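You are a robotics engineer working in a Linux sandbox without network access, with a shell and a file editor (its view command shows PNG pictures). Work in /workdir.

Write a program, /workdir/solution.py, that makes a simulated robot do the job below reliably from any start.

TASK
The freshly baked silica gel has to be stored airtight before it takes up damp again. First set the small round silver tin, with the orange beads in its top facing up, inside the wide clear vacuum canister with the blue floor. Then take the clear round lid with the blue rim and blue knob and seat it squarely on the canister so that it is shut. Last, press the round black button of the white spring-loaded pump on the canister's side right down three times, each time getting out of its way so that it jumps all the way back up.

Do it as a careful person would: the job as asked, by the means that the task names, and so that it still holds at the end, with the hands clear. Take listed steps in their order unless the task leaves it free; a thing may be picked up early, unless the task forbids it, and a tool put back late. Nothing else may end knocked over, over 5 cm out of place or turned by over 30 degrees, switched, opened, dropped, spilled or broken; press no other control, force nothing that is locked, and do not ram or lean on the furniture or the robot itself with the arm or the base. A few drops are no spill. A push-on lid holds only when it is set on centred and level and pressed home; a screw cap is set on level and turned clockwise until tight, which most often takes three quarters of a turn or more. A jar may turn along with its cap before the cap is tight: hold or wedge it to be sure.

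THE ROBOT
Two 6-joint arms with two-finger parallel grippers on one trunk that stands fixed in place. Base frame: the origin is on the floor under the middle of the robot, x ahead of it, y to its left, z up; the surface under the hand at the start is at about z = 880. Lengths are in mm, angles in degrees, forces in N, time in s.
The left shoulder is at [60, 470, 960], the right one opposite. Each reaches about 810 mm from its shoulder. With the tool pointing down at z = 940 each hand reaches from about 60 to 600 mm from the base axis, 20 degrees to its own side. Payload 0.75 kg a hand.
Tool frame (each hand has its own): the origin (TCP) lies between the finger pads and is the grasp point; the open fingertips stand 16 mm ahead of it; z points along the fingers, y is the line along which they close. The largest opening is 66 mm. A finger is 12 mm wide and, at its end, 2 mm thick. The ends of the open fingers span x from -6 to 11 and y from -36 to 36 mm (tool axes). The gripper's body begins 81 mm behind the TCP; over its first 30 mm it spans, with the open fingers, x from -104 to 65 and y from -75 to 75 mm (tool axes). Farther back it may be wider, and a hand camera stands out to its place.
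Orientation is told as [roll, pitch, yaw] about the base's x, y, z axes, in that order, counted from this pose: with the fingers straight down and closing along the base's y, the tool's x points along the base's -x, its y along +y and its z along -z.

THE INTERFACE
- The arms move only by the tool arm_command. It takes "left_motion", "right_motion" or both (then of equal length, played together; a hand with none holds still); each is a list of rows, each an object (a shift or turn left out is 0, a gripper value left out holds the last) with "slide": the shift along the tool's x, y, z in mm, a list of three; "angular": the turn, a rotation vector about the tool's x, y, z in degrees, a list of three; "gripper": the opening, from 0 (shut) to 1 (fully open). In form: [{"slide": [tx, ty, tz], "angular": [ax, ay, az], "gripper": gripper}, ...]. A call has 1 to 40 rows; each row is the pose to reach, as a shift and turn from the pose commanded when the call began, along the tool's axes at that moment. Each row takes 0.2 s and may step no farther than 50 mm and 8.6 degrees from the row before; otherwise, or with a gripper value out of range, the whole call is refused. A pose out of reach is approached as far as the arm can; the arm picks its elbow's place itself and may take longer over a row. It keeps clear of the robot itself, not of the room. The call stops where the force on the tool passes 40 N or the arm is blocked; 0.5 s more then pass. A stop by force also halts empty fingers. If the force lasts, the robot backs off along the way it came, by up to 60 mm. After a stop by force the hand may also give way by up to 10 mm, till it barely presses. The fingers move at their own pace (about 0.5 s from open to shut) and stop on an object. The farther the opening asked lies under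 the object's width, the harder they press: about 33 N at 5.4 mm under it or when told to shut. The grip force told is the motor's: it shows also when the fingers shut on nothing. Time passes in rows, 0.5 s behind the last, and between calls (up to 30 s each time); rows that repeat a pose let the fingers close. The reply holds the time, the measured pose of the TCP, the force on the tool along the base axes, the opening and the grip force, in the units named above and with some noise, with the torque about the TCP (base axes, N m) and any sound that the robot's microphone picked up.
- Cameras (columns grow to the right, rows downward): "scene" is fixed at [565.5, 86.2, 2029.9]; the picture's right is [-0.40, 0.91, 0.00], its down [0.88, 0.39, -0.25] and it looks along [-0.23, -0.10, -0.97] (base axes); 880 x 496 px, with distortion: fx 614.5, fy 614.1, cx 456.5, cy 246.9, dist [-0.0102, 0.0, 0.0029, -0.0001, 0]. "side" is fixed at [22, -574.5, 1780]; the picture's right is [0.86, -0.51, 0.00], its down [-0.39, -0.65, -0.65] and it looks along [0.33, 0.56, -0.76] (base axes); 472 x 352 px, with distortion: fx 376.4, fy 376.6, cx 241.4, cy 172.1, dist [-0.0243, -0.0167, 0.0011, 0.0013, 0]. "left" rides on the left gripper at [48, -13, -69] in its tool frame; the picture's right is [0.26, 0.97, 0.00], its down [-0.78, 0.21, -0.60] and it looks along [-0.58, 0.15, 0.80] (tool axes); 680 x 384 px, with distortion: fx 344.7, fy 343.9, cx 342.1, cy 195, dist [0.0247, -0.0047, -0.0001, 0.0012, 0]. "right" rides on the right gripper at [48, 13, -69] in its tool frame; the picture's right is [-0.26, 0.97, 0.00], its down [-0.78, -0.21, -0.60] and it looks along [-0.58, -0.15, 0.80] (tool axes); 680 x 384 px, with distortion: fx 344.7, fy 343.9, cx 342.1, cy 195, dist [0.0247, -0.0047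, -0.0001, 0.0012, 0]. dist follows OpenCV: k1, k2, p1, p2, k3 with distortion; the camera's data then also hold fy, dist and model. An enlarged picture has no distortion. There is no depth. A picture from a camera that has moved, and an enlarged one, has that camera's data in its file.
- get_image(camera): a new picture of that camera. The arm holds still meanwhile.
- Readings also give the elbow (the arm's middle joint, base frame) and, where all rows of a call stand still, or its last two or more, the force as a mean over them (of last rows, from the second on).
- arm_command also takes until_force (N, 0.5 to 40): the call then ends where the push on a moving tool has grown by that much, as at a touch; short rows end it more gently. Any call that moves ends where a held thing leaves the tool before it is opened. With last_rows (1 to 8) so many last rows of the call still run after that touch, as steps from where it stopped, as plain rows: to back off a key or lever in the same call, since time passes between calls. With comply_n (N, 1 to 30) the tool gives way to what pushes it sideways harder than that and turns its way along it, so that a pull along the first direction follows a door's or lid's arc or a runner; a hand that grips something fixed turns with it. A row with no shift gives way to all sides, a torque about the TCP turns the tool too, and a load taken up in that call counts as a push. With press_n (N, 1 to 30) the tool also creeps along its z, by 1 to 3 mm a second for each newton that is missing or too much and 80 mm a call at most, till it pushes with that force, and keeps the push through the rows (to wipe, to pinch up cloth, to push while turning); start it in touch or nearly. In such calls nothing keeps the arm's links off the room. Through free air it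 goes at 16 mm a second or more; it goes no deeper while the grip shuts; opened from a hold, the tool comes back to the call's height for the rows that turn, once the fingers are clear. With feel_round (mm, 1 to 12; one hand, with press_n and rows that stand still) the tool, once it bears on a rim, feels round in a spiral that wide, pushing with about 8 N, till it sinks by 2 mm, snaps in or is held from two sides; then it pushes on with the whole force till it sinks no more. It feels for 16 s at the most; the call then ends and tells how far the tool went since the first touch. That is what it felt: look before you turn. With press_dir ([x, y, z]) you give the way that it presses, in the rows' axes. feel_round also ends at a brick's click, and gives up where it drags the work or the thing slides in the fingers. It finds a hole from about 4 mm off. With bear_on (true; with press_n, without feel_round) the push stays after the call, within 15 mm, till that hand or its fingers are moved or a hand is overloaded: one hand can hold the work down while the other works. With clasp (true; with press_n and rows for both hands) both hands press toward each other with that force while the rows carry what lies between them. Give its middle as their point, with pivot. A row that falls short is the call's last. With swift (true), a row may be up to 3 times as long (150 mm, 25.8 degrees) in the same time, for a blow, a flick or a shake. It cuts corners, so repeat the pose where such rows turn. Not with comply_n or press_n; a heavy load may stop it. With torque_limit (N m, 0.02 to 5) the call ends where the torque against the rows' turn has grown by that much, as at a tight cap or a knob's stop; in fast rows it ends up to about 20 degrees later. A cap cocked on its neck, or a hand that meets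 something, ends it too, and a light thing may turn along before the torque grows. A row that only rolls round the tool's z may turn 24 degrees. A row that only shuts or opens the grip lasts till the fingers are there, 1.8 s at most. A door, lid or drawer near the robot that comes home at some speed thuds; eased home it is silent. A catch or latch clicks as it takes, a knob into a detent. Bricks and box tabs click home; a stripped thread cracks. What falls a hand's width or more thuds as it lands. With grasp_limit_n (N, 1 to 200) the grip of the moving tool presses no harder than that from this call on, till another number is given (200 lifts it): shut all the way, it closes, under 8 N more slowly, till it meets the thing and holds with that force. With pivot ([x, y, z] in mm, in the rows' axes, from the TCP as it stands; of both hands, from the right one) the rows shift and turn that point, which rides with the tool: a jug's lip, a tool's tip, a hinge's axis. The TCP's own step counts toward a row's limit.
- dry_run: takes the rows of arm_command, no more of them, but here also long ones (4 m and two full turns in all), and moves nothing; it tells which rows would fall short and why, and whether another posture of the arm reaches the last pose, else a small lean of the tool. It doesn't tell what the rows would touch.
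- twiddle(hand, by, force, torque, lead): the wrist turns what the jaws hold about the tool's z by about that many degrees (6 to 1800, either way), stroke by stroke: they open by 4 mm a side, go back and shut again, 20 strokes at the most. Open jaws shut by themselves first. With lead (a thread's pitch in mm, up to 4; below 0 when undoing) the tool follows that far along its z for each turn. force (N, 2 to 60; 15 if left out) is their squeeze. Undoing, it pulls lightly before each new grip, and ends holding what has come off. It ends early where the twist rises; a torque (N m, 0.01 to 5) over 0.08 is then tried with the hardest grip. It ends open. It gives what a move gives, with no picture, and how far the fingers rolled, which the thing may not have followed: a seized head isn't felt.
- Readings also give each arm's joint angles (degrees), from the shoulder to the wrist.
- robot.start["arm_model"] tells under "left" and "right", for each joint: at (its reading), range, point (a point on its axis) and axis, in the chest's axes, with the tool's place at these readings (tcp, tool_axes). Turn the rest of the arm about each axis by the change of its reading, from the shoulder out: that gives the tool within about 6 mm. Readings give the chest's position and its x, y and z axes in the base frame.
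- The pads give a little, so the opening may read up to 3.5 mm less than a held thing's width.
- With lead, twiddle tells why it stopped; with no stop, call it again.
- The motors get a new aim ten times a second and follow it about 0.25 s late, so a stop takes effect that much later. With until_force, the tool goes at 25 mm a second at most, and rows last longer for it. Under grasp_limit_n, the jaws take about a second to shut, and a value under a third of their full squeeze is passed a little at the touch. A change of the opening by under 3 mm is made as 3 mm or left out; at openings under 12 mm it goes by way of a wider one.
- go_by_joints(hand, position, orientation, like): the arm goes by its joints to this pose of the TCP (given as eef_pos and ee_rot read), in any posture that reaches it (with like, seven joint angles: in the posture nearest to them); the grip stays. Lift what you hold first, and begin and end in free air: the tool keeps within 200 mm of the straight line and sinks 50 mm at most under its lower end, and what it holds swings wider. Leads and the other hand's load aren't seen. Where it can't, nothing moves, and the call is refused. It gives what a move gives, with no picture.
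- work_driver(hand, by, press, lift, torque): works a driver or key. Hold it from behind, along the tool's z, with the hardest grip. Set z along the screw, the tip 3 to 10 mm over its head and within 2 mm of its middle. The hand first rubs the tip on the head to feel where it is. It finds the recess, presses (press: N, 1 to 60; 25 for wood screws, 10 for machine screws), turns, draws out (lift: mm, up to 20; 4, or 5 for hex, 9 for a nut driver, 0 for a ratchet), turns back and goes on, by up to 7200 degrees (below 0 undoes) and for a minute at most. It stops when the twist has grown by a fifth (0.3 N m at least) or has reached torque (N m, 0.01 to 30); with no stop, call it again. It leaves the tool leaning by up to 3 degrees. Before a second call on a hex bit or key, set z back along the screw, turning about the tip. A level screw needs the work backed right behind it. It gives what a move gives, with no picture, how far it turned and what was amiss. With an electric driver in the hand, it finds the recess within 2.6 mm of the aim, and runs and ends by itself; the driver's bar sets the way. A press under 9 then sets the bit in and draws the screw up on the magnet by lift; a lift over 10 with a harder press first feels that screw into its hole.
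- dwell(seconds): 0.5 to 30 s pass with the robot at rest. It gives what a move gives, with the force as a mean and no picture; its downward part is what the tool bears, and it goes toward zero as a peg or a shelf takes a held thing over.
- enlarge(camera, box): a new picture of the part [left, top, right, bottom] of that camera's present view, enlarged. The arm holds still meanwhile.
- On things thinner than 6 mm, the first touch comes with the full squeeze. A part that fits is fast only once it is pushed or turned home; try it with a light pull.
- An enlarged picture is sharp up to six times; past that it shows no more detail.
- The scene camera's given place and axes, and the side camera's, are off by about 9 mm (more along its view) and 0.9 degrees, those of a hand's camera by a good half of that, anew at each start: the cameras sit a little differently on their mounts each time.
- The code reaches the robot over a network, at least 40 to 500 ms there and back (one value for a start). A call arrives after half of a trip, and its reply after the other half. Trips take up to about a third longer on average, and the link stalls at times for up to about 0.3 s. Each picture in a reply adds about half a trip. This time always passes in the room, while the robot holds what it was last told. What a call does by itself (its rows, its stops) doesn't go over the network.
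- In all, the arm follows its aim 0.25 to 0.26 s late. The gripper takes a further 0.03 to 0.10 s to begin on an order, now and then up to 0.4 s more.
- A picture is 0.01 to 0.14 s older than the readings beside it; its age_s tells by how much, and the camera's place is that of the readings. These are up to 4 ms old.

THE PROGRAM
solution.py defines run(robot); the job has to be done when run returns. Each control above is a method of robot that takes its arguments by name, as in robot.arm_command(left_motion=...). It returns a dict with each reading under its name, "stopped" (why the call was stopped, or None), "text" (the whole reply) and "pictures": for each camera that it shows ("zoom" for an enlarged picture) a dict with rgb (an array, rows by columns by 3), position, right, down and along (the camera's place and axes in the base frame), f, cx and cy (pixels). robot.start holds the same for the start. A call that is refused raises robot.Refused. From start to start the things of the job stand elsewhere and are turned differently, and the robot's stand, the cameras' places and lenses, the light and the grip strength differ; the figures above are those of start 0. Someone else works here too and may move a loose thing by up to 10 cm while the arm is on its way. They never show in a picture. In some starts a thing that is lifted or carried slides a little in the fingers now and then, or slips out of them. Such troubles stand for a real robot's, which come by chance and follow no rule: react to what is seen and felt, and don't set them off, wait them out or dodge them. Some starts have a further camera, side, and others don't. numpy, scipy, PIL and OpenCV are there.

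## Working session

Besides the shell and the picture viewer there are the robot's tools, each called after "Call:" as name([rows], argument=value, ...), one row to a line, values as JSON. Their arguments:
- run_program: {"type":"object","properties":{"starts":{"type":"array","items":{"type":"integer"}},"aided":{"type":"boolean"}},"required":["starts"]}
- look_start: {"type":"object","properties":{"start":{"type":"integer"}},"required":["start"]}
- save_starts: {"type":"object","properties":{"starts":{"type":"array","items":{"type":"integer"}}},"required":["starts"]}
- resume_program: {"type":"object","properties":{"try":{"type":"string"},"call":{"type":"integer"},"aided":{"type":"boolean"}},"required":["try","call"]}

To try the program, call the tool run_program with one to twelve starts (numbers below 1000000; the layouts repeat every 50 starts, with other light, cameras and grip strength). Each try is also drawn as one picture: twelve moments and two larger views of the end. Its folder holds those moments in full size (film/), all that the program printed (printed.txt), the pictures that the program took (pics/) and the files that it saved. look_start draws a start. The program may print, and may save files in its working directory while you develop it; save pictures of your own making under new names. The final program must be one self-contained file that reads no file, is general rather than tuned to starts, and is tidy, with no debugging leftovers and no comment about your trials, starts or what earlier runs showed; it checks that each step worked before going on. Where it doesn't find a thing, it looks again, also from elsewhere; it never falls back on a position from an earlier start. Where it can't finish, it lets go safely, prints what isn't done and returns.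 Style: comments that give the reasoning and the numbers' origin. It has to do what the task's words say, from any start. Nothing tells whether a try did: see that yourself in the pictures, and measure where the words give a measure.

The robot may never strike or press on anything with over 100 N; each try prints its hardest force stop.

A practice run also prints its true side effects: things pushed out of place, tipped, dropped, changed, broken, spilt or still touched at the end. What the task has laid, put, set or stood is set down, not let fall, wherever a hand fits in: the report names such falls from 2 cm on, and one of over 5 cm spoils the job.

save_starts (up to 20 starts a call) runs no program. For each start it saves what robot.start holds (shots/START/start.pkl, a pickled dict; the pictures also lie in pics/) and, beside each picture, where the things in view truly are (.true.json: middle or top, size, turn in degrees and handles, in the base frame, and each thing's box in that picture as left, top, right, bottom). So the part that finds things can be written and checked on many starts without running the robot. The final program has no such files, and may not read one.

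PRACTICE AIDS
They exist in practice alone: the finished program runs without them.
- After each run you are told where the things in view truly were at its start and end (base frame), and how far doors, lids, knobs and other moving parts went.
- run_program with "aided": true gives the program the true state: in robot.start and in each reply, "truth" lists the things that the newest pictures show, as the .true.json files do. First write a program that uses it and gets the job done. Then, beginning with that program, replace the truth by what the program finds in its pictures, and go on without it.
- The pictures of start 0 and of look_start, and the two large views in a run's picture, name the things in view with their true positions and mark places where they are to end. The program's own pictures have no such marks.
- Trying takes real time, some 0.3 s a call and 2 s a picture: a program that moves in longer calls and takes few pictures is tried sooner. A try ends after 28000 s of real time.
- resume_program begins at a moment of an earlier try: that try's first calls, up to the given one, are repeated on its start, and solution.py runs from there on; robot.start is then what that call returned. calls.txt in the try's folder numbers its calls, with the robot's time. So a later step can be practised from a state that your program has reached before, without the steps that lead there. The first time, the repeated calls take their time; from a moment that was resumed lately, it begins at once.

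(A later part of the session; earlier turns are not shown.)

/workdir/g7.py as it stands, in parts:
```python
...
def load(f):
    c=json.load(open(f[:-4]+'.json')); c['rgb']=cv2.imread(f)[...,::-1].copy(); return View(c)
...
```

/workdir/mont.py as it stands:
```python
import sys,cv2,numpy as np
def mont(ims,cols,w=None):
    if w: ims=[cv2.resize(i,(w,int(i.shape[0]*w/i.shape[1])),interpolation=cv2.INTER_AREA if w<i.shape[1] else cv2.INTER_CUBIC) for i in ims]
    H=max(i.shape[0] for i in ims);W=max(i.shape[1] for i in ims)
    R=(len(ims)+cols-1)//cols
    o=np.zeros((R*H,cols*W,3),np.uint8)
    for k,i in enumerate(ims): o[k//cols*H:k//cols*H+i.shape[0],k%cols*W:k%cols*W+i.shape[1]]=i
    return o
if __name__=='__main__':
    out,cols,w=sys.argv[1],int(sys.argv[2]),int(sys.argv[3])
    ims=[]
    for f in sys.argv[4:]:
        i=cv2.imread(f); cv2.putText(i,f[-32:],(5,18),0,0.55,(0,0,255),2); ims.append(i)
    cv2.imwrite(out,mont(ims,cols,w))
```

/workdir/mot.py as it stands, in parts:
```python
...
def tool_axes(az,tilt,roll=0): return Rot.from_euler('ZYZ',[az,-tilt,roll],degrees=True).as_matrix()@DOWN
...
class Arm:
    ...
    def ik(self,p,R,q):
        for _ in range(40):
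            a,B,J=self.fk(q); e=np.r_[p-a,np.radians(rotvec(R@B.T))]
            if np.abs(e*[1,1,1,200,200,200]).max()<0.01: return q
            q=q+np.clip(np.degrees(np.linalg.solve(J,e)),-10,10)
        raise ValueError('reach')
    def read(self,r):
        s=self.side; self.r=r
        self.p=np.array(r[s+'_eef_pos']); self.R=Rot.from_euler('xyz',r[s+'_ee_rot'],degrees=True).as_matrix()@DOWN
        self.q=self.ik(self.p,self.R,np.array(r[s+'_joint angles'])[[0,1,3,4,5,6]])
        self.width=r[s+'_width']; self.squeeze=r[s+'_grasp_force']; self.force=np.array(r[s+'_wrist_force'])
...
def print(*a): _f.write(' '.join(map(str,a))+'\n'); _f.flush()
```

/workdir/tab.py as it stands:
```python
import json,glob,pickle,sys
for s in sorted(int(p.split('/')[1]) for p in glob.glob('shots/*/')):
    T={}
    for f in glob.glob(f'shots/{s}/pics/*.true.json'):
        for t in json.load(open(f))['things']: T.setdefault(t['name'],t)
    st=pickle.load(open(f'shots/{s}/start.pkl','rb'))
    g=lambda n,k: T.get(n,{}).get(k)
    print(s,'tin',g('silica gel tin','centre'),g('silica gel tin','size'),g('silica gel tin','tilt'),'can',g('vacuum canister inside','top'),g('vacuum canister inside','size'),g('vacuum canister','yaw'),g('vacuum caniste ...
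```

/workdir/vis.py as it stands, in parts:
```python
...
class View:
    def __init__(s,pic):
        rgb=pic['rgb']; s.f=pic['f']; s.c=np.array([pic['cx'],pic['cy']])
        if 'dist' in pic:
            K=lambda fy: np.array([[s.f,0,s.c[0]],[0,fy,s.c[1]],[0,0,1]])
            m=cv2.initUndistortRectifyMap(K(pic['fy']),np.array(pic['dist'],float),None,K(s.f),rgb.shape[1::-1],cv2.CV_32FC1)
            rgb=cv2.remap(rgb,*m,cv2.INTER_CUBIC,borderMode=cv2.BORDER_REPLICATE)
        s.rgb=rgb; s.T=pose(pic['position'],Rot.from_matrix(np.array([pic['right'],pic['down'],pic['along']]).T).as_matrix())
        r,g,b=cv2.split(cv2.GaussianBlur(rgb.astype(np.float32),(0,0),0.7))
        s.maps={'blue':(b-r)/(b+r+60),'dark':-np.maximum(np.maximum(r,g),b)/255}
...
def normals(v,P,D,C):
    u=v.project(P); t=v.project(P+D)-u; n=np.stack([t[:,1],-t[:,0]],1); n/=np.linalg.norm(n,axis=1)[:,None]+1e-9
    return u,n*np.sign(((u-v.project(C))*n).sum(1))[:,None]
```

View /workdir/v/a.png

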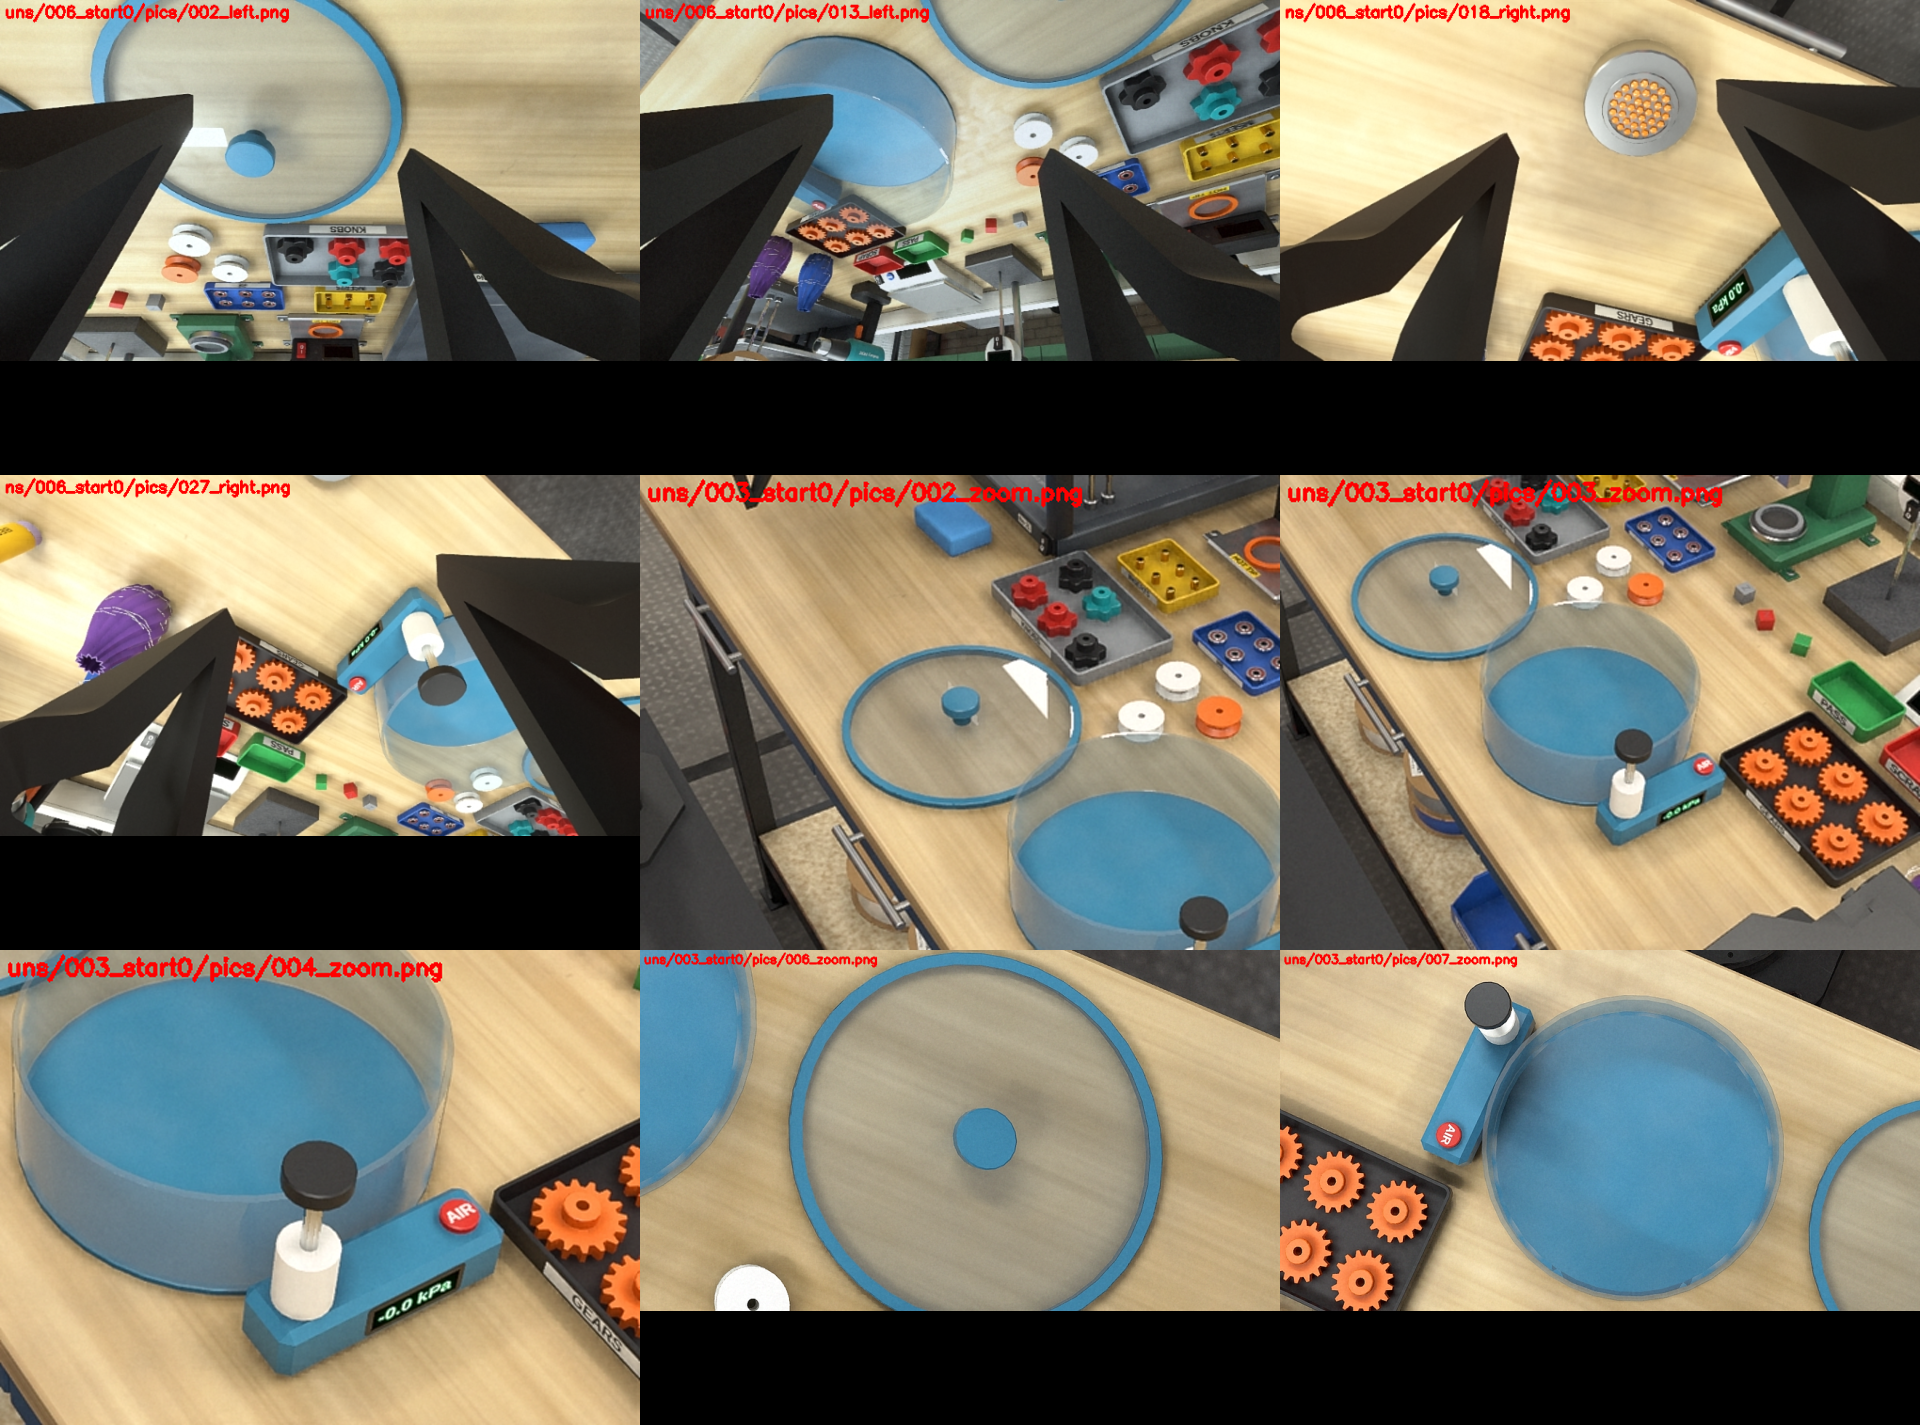

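```bash
mkdir -p /workdir/src && cd /workdir && cat > src/a.py <<'EOF'
from collections import namedtuple

import cv2
import numpy as np
from scipy.spatial.transform import Rotation

inv, norm = np.linalg.inv, np.linalg.norm
UP = np.array([0.0, 0.0, 1.0])
TABLE = 880.0


def turn(degrees):
    return Rotation.from_rotvec(degrees, degrees=True).as_matrix()


def rotvec(R):
    return Rotation.from_matrix(R).as_rotvec(degrees=True)


def pose(p, R=np.eye(3)):
    T = np.eye(4)
    T[:3, :3], T[:3, 3] = R, p
    return T


def apply(T, points):
    return np.asarray(points, float) @ T[:3, :3].T + T[:3, 3]


def nudge(T, by):
    """T shifted by by[:3] (mm) and turned about its own origin by by[3:] (degrees), in base axes."""
    return pose(T[:3, 3] + by[:3], turn(by[3:]) @ T[:3, :3])


def lean(T):
    """How far a thing is from level, in degrees."""
    return np.degrees(np.arccos(np.clip(T[2, 2], -1, 1)))


def circle(n):
    a = np.arange(n) * 2 * np.pi / n
    return np.stack([np.cos(a), np.sin(a), 0 * a], axis=1)


class View:
    """One picture, free of distortion, with its camera's pose T and the maps that things are found in."""

    def __init__(self, picture):
        rgb, self.f, self.c = picture['rgb'], picture['f'], np.array([picture['cx'], picture['cy']])
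        if 'dist' in picture:
            given, wanted = (np.array([[self.f, 0, self.c[0]], [0, fy, self.c[1]], [0, 0, 1]])
                             for fy in (picture['fy'], self.f))
            grid = cv2.initUndistortRectifyMap(given, np.array(picture['dist'], float), None, wanted,
                                               rgb.shape[1::-1], cv2.CV_32FC1)
            rgb = cv2.remap(rgb, *grid, cv2.INTER_CUBIC, borderMode=cv2.BORDER_REPLICATE)
        self.rgb = rgb
        axes = np.array([picture['right'], picture['down'], picture['along']]).T
        self.T = pose(picture['position'], Rotation.from_matrix(axes).as_matrix())
        r, g, b = cv2.split(cv2.GaussianBlur(rgb.astype(np.float32), (0, 0), 0.7))
        # 'blue' is about -0.2 on wood, 0 on grey and 0.35 on the blue parts, whatever the light.
        self.maps = {'blue': (b - r) / (b + r + 60), 'dark': 1 - np.maximum(np.maximum(r, g), b) / 255}

    def project(self, points):
        q = apply(inv(self.T), points)
        return self.c + self.f * q[..., :2] / np.maximum(q[..., 2:], 1)

    def sample(self, name, uv):
        """The map's values at pixels uv (rows x columns x 2); NaN outside the picture."""
        uv = uv.astype(np.float32)
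        return cv2.remap(self.maps[name], uv[..., 0], uv[..., 1], cv2.INTER_LINEAR,
                         borderMode=cv2.BORDER_CONSTANT, borderValue=np.nan)

    def edge(self, name, uv, out, reach):
        """Where the map falls most steeply within reach pixels of uv along out: pixels and height of the fall."""
        t = np.arange(-reach - 1.5, reach + 1.6, 0.5)
        values = self.sample(name, uv[:, None] + t[:, None] * out[:, None])
        fall = np.nan_to_num(values[:, :-4] - values[:, 4:], nan=-9)
        k, i = fall[:, 1:-1].argmax(1) + 1, np.arange(len(uv))
        a, b, c = fall[i, k - 1], fall[i, k], fall[i, k + 1]
        peak = (b >= a) & (b >= c) & (np.minimum(a, c) > -9)
        offset = t[k + 2] + peak * 0.25 * (a - c) / np.minimum(a - 2 * b + c, -1e-6)
        return uv + offset[:, None] * out, np.where(peak, b, 0)


# A drum is a short upright cylinder of a thing: radius, bottom, top and axis in the thing's own frame (origin
# under its middle), the map that falls at its outline, by how much at least, and the points taken round it.
# A negative radius stands for a hole.
Drum = namedtuple('Drum', 'r z0 z1 at map fall n')
TIN = [Drum(32.7, 18.5, 18.5, (0, 0), 'blue', 0.025, 72)]
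LID = [Drum(126, 0, 6.8, (0, 0), 'blue', 0.04, 120), Drum(19.2, 26.6, 37, (0, 0), 'blue', 0.04, 36)]
BUTTON_AT, BUTTON_TOP = (-50, -150), 147
BUTTON = Drum(18.7, 136.7, BUTTON_TOP, BUTTON_AT, 'dark', 0.06, 36)
CANISTER = [Drum(125.6, 0, 4, (0, 0), 'blue', 0.02, 120), BUTTON]


def outline(view, T, drum):
    """The drum's silhouette as the view has it: points in the thing's frame, their pixels, outward normals."""
    eye, out = apply(inv(T), view.T[:3, 3]), circle(drum.n)
    points = abs(drum.r) * out + [*drum.at, 0]
    wall_seen = ((eye - points) * out).sum(1) * drum.r > 0
    points[:, 2] = np.where(wall_seen, drum.z0, drum.z1)
    uv = view.project(apply(T, points))
    along = view.project(apply(T, points + np.cross(UP, out))) - uv
    normal = np.stack([-along[:, 1], along[:, 0]], axis=1) * np.sign(drum.r)
    return points, uv, normal / (norm(normal, axis=1)[:, None] + 1e-9)


def refine(misses, x, sigma, scale):
    """Gauss-Newton on the misses (pixels) that hardly heeds those beyond scale; x is held to 0 by sigma."""
    for _ in range(5):
        r = misses(x)
        J = np.stack([(misses(x + d) - r) / 0.01 for d in 0.01 * np.eye(len(x))], axis=1)
        w = 1 / (1 + (r / scale) ** 2) ** 2 / max(scale, 1) ** 2
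        x = x - np.linalg.solve(J.T @ (J * w[:, None]) + np.diag(sigma ** -2.0), J.T @ (w * r) + x / sigma ** 2)
    return x


def fit(views, drums, guess, sigma, reach=8.0):
    """Lay a thing's outlines on the edges in the views. The guess is good to sigma (3 mm and 3 degree values), its
    outline to about reach mm. Gives the pose and, for each drum, the share of its outline that was found."""
    x, sigma = np.zeros(6), np.array(sigma, float)
    for share in (1, 0.7, 0.45, 0.25, 0.12, 0.1):
        T, found, widest = nudge(guess, x), [], 0
        for view in views:
            pixels = max(2.0, share * reach * view.f / norm(T[:3, 3] - view.T[:3, 3]))
            widest = max(widest, pixels)
            for k, drum in enumerate(drums):
                points, uv, out = outline(view, T, drum)
                hit, fall = view.edge(drum.map, uv, out, pixels)
                good = fall > drum.fall
                if drum.map == 'blue':  # an edge with black beside it is that of a finger or an arm
                    good &= view.sample('dark', np.stack([hit - 3 * out, hit + 3 * out])).max(0) < 0.78
                found.append((k, view, points[good], hit[good], out[good]))

        def misses(x):
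            T = nudge(guess, x)
            return np.concatenate([((v.project(apply(T, p)) - hit) * out).sum(1) for _, v, p, hit, out in found])

        x = refine(misses, x, sigma, widest / 2)
    owner = np.concatenate([np.full(len(p), k) for k, _, p, _, _ in found])
    close = owner[np.abs(misses(x)) < 1.2]
    return nudge(guess, x), np.array([(close == k).sum() / drum.n for k, drum in enumerate(drums)])


def rings(view, name, spots, radius, height, n=24):
    return view.sample(name, view.project(spots[:, None] + radius * circle(n) + height * UP))


def share_of(contrast, full):
    """How much of a ring shows a contrast, from 0 to 1; what is out of the picture counts a little."""
    return np.nan_to_num(np.clip(contrast / full, 0, 1), nan=0.3).mean(1)


def tin_score(view, spots):
    """A bright grey ring, with orange inside it and wood or the blue floor round it."""
    ring = rings(view, 'blue', spots, 27.5, 19, 16)
    bright = np.minimum(rings(view, 'dark', spots, 27.5, 19, 16), 1) < 0.7
    beads = sum(rings(view, 'blue', spots, r, 21, 16) for r in (4, 9, 14)) / 3
    grey = np.clip(1.5 - np.abs(ring) / 0.1, 0, 1) * bright
    around = np.abs(ring - rings(view, 'blue', spots, 39, 19, 16))
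    return share_of(grey * (ring - beads), 0.06) * share_of(around, 0.06)


def lid_score(view, spots):
    """A thin blue ring with a blue knob over its middle."""
    ring, inside, outside = (rings(view, 'blue', spots, r, 5, 40) for r in (121.5, 108, 135))
    knob = rings(view, 'blue', spots, 10, 37, 8)
    return share_of(ring - np.maximum(inside, outside), 0.2) * (0.7 + 0.3 * share_of(knob, 0.1))


def canister_score(view, spots):
    """A wide blue disc."""
    blue = lambda r: np.clip(rings(view, 'blue', spots, r, 4, 32), -0.1, 0.3)
    return share_of(np.minimum(blue(112), blue(90)) - blue(136), 0.35)


def best_spot(view, score, middle, half, step):
    """The place on the level of middle, within half (x, y) of it, that scores best, and its score."""
    x, y = np.meshgrid(*(np.arange(-h, h + 0.1, step) for h in half))
    spots = np.stack([x.ravel(), y.ravel(), 0 * x.ravel()], axis=1) + middle
    scores = np.concatenate([score(view, part) for part in np.array_split(spots, len(spots) // 20000 + 1)])
    return spots[scores.argmax()], scores.max()


def canister_yaw(view, spot):
    """The turn about the spot at which the black button shows against lighter ground."""
    yaws = np.arange(-90, 90.1, 1)
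    spots = spot + turn(yaws[:, None] * UP) @ [*BUTTON_AT, 0]
    inside, outside = (rings(view, 'dark', spots, r, BUTTON_TOP - 2, 16) for r in (13, 25))
    return turn(yaws[share_of(inside - outside, 0.3).argmax()] * UP)
EOF
cat > t1.py <<'EOF'
import sys,pickle,json,glob,time
exec(open('src/a.py').read())
from mont import mont
np.set_printoptions(precision=2,suppress=True,linewidth=170)
for s in range(40):
    T={}
    for f in glob.glob(f'shots/{s}/pics/*.true.json'):
        for t in json.load(open(f))['things']: T.setdefault(t['name'],t)
    st=pickle.load(open(f'shots/{s}/start.pkl','rb')); v=View(st['pictures']['scene']); t0=time.time(); o=[s]
    for nm,key,sc,dr in (('silica gel tin','centre',tin_score,TIN),('canister lid','centre',lid_score,LID),('vacuum canister inside','top',canister_score,CANISTER)):
        p,q=best_spot(v,sc,[500,0,TABLE],(230,620),4)
        R=canister_yaw(v,p) if dr is CANISTER else np.eye(3)
        X,sup=fit([v],dr,pose(p,R),[10,10,10 if dr is not TIN else 3,.6,.6,5])
        o+=['|',round(q,2),(X[:3,3]-[*T[nm][key][:2],880]).round(0),sup]
        if dr is CANISTER: o+=[round(rotvec(X[:3,:3])[2]-T['vacuum canister']['yaw'],1)]
    print(*o,round(time.time()-t0,1))
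EOF
python3 t1.py
```

```text
0 | 0.99 [-2.  1.  2.] [1.] | 1.0 [ 0. 10. 14.] [0.76 1.  ] | 0.77 [ 1.  7. 22.] [0.7 1. ] 0.3 0.9
1 | 1.0 [ -5. -17.   1.] [1.] | 1.0 [-13. -17.  -6.] [1. 1.] | 0.85 [-10. -17.  -7.] [0.66 1.  ] 0.3 0.8
2 | 1.0 [19. -9.  2.] [1.] | 0.81 [17. -2. 14.] [0.75 1.  ] | 0.77 [18. -2. 15.] [0.82 1.  ] -0.5 0.8
3 | 1.0 [ 11. -10.   1.] [1.] | 1.0 [ 12. -11.  -5.] [1. 1.] | 0.79 [ 11. -11.  -8.] [0.92 1.  ] -0.6 0.8
4 | 1.0 [-8.  4.  1.] [1.] | 1.0 [-2.  6. 12.] [1. 1.] | 0.87 [-5.  6. 11.] [0.61 1.  ] -0.1 0.7
5 | 0.93 [10. -7.  2.] [0.9] | 0.82 [ 3. -7. -6.] [0.75 1.  ] | 0.72 [ 7. -6. -3.] [0.9  0.11] 55.6 0.8
6 | 1.0 [ -3. -10.   1.] [1.] | 0.88 [ -1. -15.  -6.] [0.85 1.  ] | 0.75 [ -3. -14. -10.] [0.88 0.25] 73.7 0.8
7 | 1.0 [10. 27.  2.] [1.] | 0.99 [13. 30. 10.] [1. 1.] | 0.86 [12. 27.  3.] [0.8  0.86] -0.0 0.8
8 | 1.0 [12. -3.  1.] [1.] | 1.0 [10. 10. 18.] [1. 1.] | 0.62 [10.  9. 16.] [0.97 1.  ] 0.2 0.8
9 | 1.0 [-10.   3.  -0.] [1.] | 1.0 [-9. -2. -6.] [1. 1.] | 0.87 [-11.  -0. -13.] [0.61 1.  ] 0.1 0.8
10 | 1.0 [12. -9.  1.] [1.] | 1.0 [  8. -12.  -6.] [1. 1.] | 0.68 [  9. -12. -10.] [0.82 1.  ] -0.1 0.8
11 | 1.0 [-5. 13. -0.] [1.] | 1.0 [-6.  9. -6.] [1. 1.] | 0.78 [ -5.   9. -10.] [0.82 1.  ] 0.5 0.8
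12 | 1.0 [13. -1.  1.] [1.] | 1.0 [21.  1.  0.] [1. 1.] | 0.84 [17. -1. -1.] [0.78 0.97] -1.1 0.8
13 | 1.0 [ 9. -1.  1.] [0.99] | 1.0 [10.  5.  9.] [1. 1.] | 0.71 [11.  5. 11.] [0.83 1.  ] 0.0 0.8
14 | 1.0 [  7. -17.   1.] [1.] | 1.0 [  6. -13.   1.] [1. 1.] | 0.8 [  5. -13.   6.] [0.82 1.  ] 0.0 0.8
15 | 1.0 [  7. -14.   1.] [1.] | 1.0 [13. -7. 12.] [1. 1.] | 0.74 [11. -8. 12.] [0.82 1.  ] -0.4 0.8
16 | 1.0 [-11.   2.   1.] [1.] | 1.0 [-13.  -1.  -3.] [1. 1.] | 0.79 [-12.  -1.  -8.] [0.92 1.  ] 0.8 0.8
17 | 1.0 [ -4. -11.   0.] [1.] | 0.9 [-11.  -9.   1.] [0.91 1.  ] | 0.81 [ 1.  1. -5.] [0.33 0.28] -1.3 0.9
18 | 1.0 [ 11. -26.   1.] [1.] | 1.0 [  7. -30.  -4.] [1. 1.] | 0.78 [  7. -29. -19.] [0.95 1.  ] 0.0 0.8
19 | 0.77 [ 9. 15.  0.] [0.82] | 0.9 [10.  8. -6.] [0.88 1.  ] | 0.72 [  8.   7. -16.] [0.93 0.31] 79.2 0.8
20 | 1.0 [20. 23.  1.] [1.] | 0.82 [23. 21.  2.] [0.75 1.  ] | 0.86 [22. 21. -3.] [0.77 0.97] -1.0 0.7
21 | 1.0 [ -5. -10.   1.] [1.] | 1.0 [ -5. -13.  -9.] [1. 1.] | 0.89 [ -5. -11.  -6.] [0.67 0.97] 0.4 0.7
22 | 1.0 [ 6. -6.  1.] [1.] | 1.0 [ 9. -5. -2.] [1. 1.] | 0.87 [ 7. -7. -2.] [0.68 1.  ] -0.6 0.7
23 | 1.0 [ 7. -1.  2.] [1.] | 1.0 [ 2. -0.  2.] [1. 1.] | 0.84 [ 5. -0. -0.] [0.81 1.  ] 0.0 0.7
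24 | 1.0 [-11.  12.   0.] [1.] | 1.0 [-13.  12.  -1.] [1. 1.] | 0.91 [-8. 16. 25.] [0.57 1.  ] 0.6 0.7
25 | 1.0 [-7.  5.  1.] [1.] | 1.0 [-5.  7. -1.] [1. 1.] | 0.82 [-6.  5. -2.] [0.81 0.94] -0.2 0.8
26 | 1.0 [-8. -7.  2.] [1.] | 0.93 [-8. -0. 13.] [0.93 1.  ] | 0.7 [-8. -1. 10.] [0.9 1. ] 0.4 0.7
27 | 1.0 [ -1. -11.   2.] [1.] | 1.0 [-3. -9. -3.] [1. 1.] | 0.84 [ -2. -10.  -3.] [0.73 0.97] 0.4 0.7
28 | 1.0 [24.  3.  1.] [1.] | 1.0 [24.  4. -0.] [1. 1.] | 0.92 [25.  3.  2.] [0.73 1.  ] -0.7 0.9
29 | 1.0 [-6. 10. -0.] [1.] | 1.0 [-3. 10. -4.] [1. 1.] | 0.76 [-4. 10. -7.] [0.73 0.78] 0.1 0.8
30 | 1.0 [-3.  8.  0.] [1.] | 1.0 [ 3.  3. -6.] [1. 1.] | 0.76 [-1.  2. -9.] [0.86 0.31] 64.7 0.8
31 | 1.0 [-12.  -4.   2.] [1.] | 1.0 [-7. -3. -4.] [1. 1.] | 0.77 [-10.  -4.  -2.] [0.86 1.  ] -0.5 0.9
32 | 1.0 [ 0. -2.  1.] [1.] | 1.0 [-4. -0. -3.] [1. 1.] | 0.77 [-1. -2. -3.] [0.88 0.56] 0.3 0.8
33 | 1.0 [-5. -8.  2.] [1.] | 0.79 [-3.  3. 18.] [0.72 1.  ] | 0.79 [-3.  3. 16.] [0.91 1.  ] 0.4 0.8
34 | 1.0 [-16. -13.   2.] [1.] | 1.0 [ -7. -15.  -7.] [1. 1.] | 0.65 [-12. -16.  -3.] [0.85 0.25] 70.4 0.8
35 | 1.0 [-12.  -1.   1.] [1.] | 1.0 [-5.  2.  8.] [1. 1.] | 0.77 [-9.  1.  4.] [0.91 1.  ] -0.2 0.8
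36 | 1.0 [22. -8.  0.] [1.] | 1.0 [20. -4.  7.] [1. 1.] | 0.8 [21. -4.  5.] [0.82 1.  ] -0.4 0.8
37 | 1.0 [ 5. 21.  2.] [1.] | 1.0 [ 9. 21. -1.] [1. 1.] | 0.87 [ 6. 19. -5.] [0.78 1.  ] -0.4 0.9
38 | 1.0 [-8. 24. -0.] [1.] | 1.0 [-17.  24.   1.] [1. 1.] | 0.71 [-13.  23.  -2.] [0.65 0.83] 1.7 0.8
39 | 1.0 [19.  8.  1.] [1.] | 1.0 [19.  9. -3.] [1. 1.] | 0.81 [19.  9. -8.] [0.82 0.89] -0.8 0.8
```

```bash
cd /workdir && cat > t2.py <<'EOF'
import sys,pickle,json,glob,time
exec(open('src/a.py').read())
from mont import mont
ims=[]
for s in (5,6,17,19,30,34,24,38,32,9,4,8):
    st=pickle.load(open(f'shots/{s}/start.pkl','rb')); v=View(st['pictures']['scene'])
    p,q=best_spot(v,canister_score,[500,0,TABLE],(230,620),4)
    u=v.project(p+[0,-30,40]); im=cv2.getRectSubPix(v.rgb[...,::-1].copy(),(240,240),tuple(u)); im=cv2.resize(im,None,fx=2,fy=2,interpolation=cv2.INTER_CUBIC); cv2.putText(im,str(s),(5,20),0,.7,(0,0,255),2); ims.append(im)
cv2.imwrite('v/a.png',mont(ims,4))
EOF
python3 t2.py
```

```text
(no output)
```

View /workdir/v/a.png

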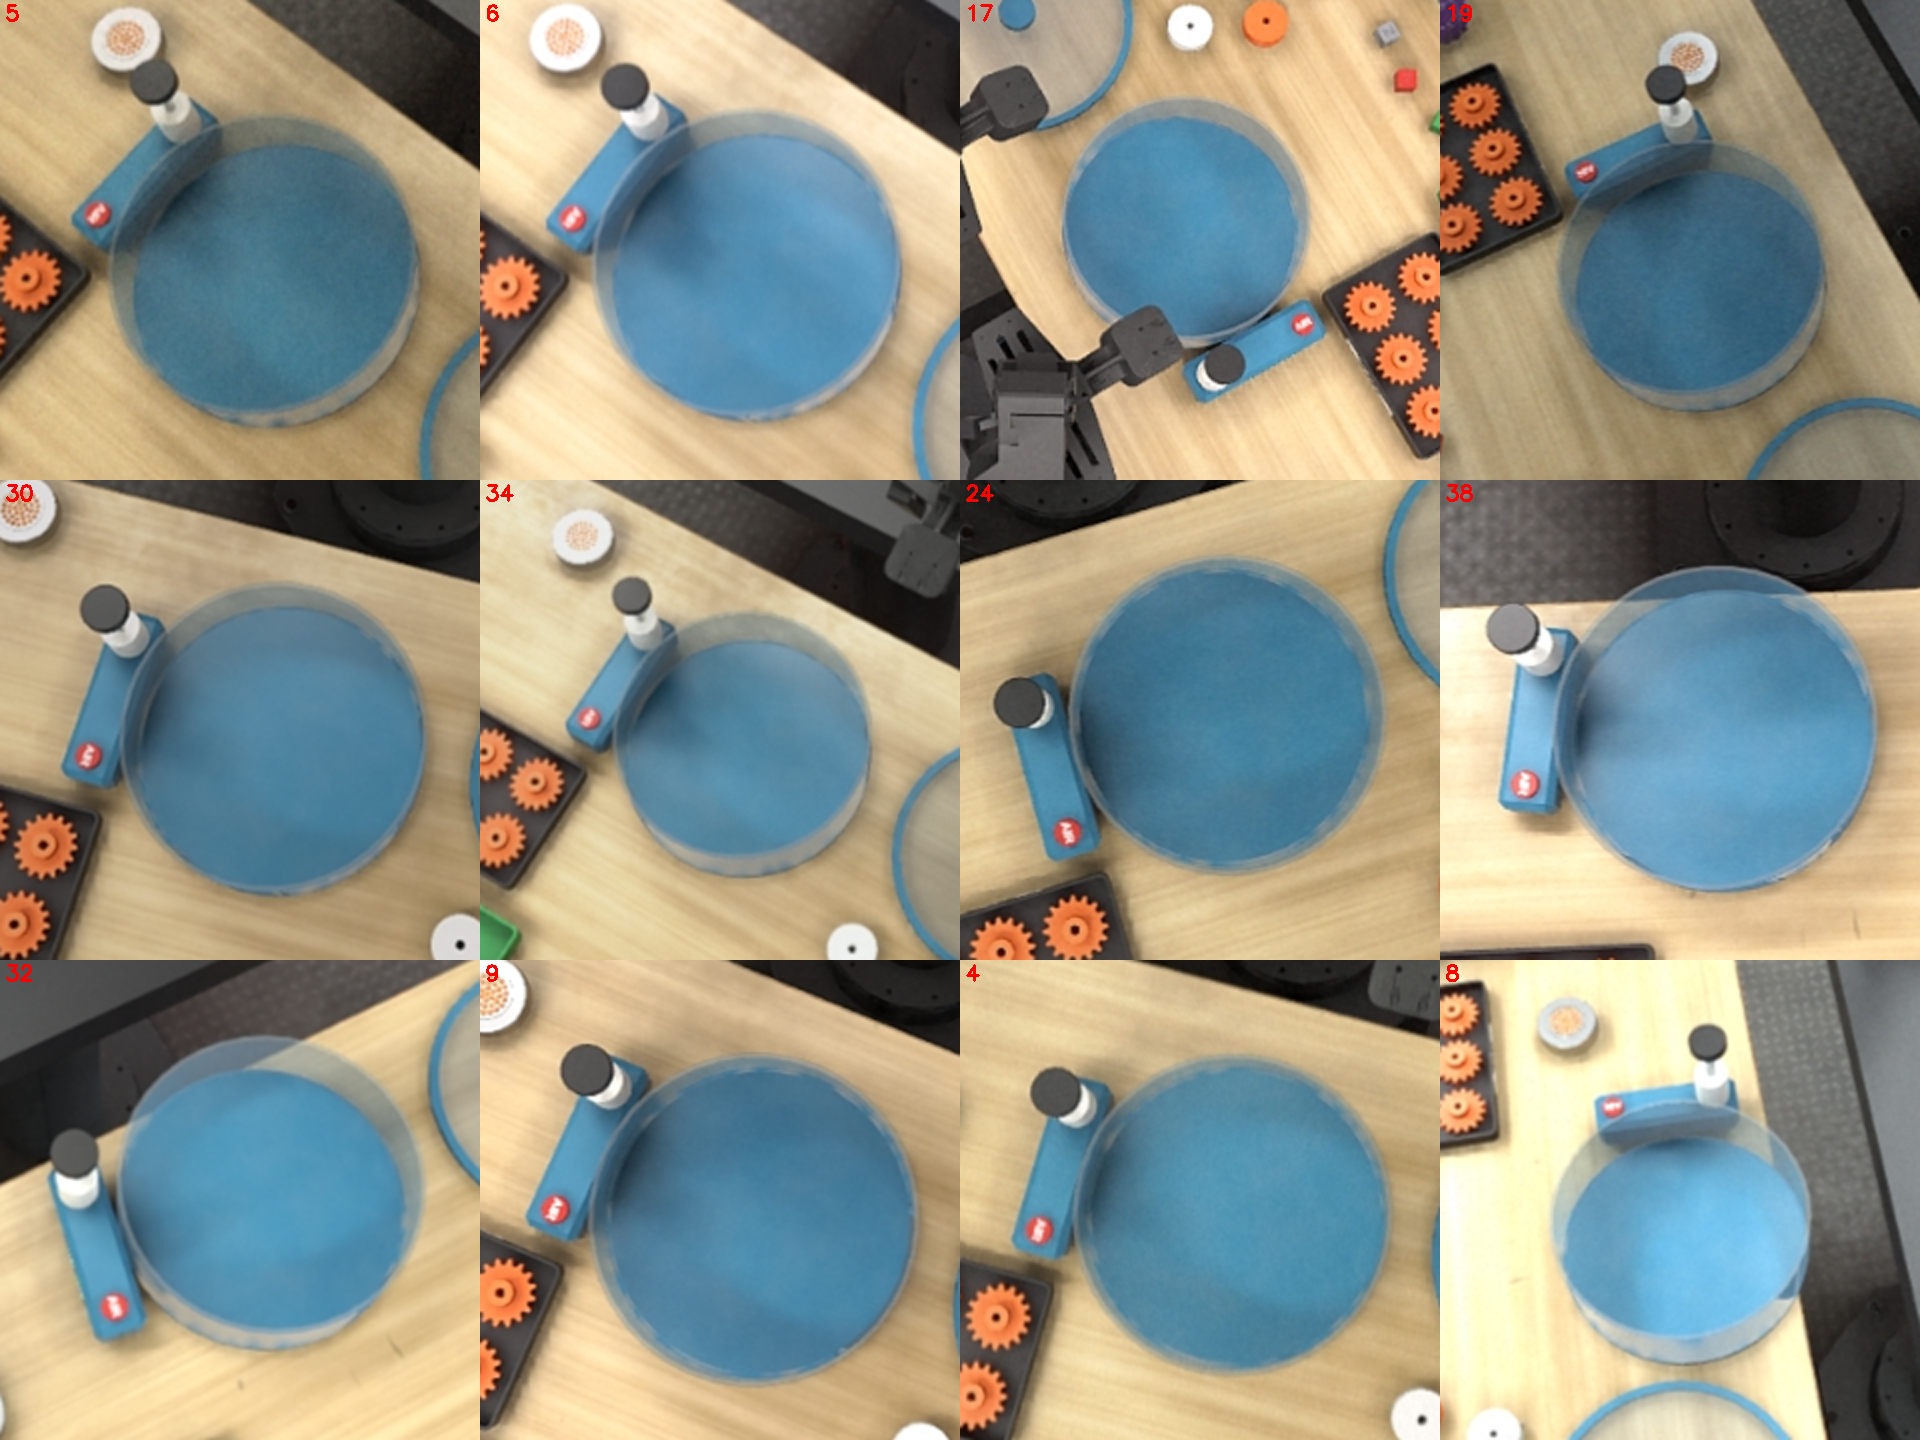

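```bash
cd /workdir && cat > t3.py <<'EOF'
import pickle,types
exec(open('mot.py').read().split("_f=open")[0])
np.set_printoptions(precision=0,suppress=True,linewidth=170)
st=pickle.load(open('shots/0/start.pkl','rb')); rb=types.SimpleNamespace(start=st)
print(st['arm_model']['right']['range'], st['arm_model']['right']['axis'])
A=Arm(rb,'right')
for D in (250,300,350,400,450,500,550,600,650,700):
    o=[]
    for tilt in (0,15,25,35,45):
        for z in (905,985):
            try: q=A.ik(np.array([60+D,-470,z]),tool_axes(0,tilt),A.q); o.append(q[[1,2,4]])
            except Exception as e: o.append(None)
    print(D,*o)
EOF
python3 t3.py; python3 tab.py | awk '{print $1,$3,$4,$11,$12}' | tr -d '[],' | awk '{printf "%s:%d/%d(az %d/%d) ",$1,sqrt(($2-60)^2+($3+470)^2),sqrt(($4-60)^2+($5+470)^2),atan2($3+470,$2-60)*57.3,atan2($5+470,$4-60)*57.3}'
```

```text
[[-175.0, 175.0], [-104.0, 70.0], [0.0, 0.0], [2.0, 178.0], [-175.0, 175.0], [-105.0, 126.0], [-175.0, 175.0]] [[0.0, 0.0, 1.0], [0.0007, 1.0, 0.0], [0.0, 0.0, 0.0], [0.0007, 1.0, 0.0], [0.9487, -0.0006, 0.3162], [0.0004, 1.0, 0.0008], [-0.0086, 0.0008, -1.0]]
250 [-12. 134.  58.] [-19. 124.  75.] [-21. 144.  42.] [-29. 133.  61.] [-27. 151.  31.] [-35. 140.  51.] [-31. 158.  19.] [-42. 146.  41.] [-34. 165.   4.] [-47. 153.  29.]
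300 [ -3. 125.  58.] [ -9. 115.  74.] [-11. 135.  41.] [-19. 125.  58.] [-16. 143.  28.] [-24. 132.  47.] [-19. 150.  15.] [-30. 139.  35.] [-21. 157.  -1.] [-34. 147.  22.]
350 [  6. 114.  60.] [  0. 105.  76.] [ -2. 126.  42.] [ -9. 116.  58.] [ -7. 133.  28.] [-14. 124.  46.] [ -9. 141.  14.] [-19. 132.  33.] [-10. 147.  -2.] [-22. 139.  19.]
400 [ 14. 102.  64.] [ 9. 93. 78.] [  6. 115.  44.] [  0. 106.  59.] [  2. 123.  30.] [ -5. 114.  46.] [ -1. 131.  15.] [ -9. 122.  32.] [ -2. 138.  -1.] [-12. 130.  17.]
450 [23. 89. 69.] [19. 79. 82.] [ 14. 103.  48.] [ 9. 94. 62.] [ 10. 112.  33.] [  4. 104.  48.] [  7. 120.  18.] [ -0. 112.  33.] [  6. 127.   2.] [ -3. 120.  18.]
500 [32. 73. 75.] [30. 62. 89.] [23. 90. 52.] [19. 80. 66.] [ 18. 100.  37.] [13. 91. 51.] [ 15. 108.  22.] [  8. 101.  36.] [ 14. 116.   5.] [  5. 110.  20.]
550 [44. 52. 84.] [ 45.  34. 101.] [32. 74. 59.] [29. 63. 72.] [27. 86. 43.] [22. 77. 56.] [23. 96. 26.] [17. 88. 40.] [ 21. 104.  10.] [14. 98. 23.]
600 None None [44. 53. 68.] [44. 37. 83.] [37. 69. 50.] [34. 58. 63.] [32. 81. 32.] [27. 73. 45.] [29. 90. 16.] [23. 84. 28.]
650 None None None None [49. 45. 60.] [52. 24. 79.] [42. 62. 41.] [39. 52. 54.] [38. 74. 23.] [33. 67. 35.]
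700 None None None None None None [58. 32. 55.] None [49. 53. 33.] [47. 43. 46.]
0:359/682(az 34/50) 1:479/644(az 22/48) 2:506/644(az 29/48) 3:380/682(az 39/50) 4:489/682(az 29/50) 5:410/644(az 32/48) 6:415/644(az 30/48) 7:386/644(az 28/48) 8:472/570(az 21/52) 9:400/644(az 29/48) 10:413/610(az 17/45) 11:470/644(az 16/48) 12:489/678(az 28/45) 13:355/644(az 29/48) 14:400/678(az 22/45) 15:453/644(az 25/48) 16:370/608(az 24/45) 17:361/644(az 25/48) 18:429/682(az 44/50) 19:417/644(az 35/48) 20:545/682(az 32/50) 21:463/682(az 37/50) 22:482/722(az 46/53) 23:442/644(az 14/48) 24:455/682(az 31/50) 25:437/678(az 30/45) 26:527/644(az 21/41) 27:368/644(az 27/48) 28:467/715(az 18/47) 29:350/644(az 29/48) 30:429/715(az 25/42) 31:501/644(az 22/41) 32:462/632(az 27/55) 33:476/644(az 28/48) 34:399/682(az 38/50) 35:410/644(az 25/41) 36:427/678(az 13/45) 37:458/682(az 38/50) 38:398/580(az 18/44) 39:485/644(az 20/48) 
```

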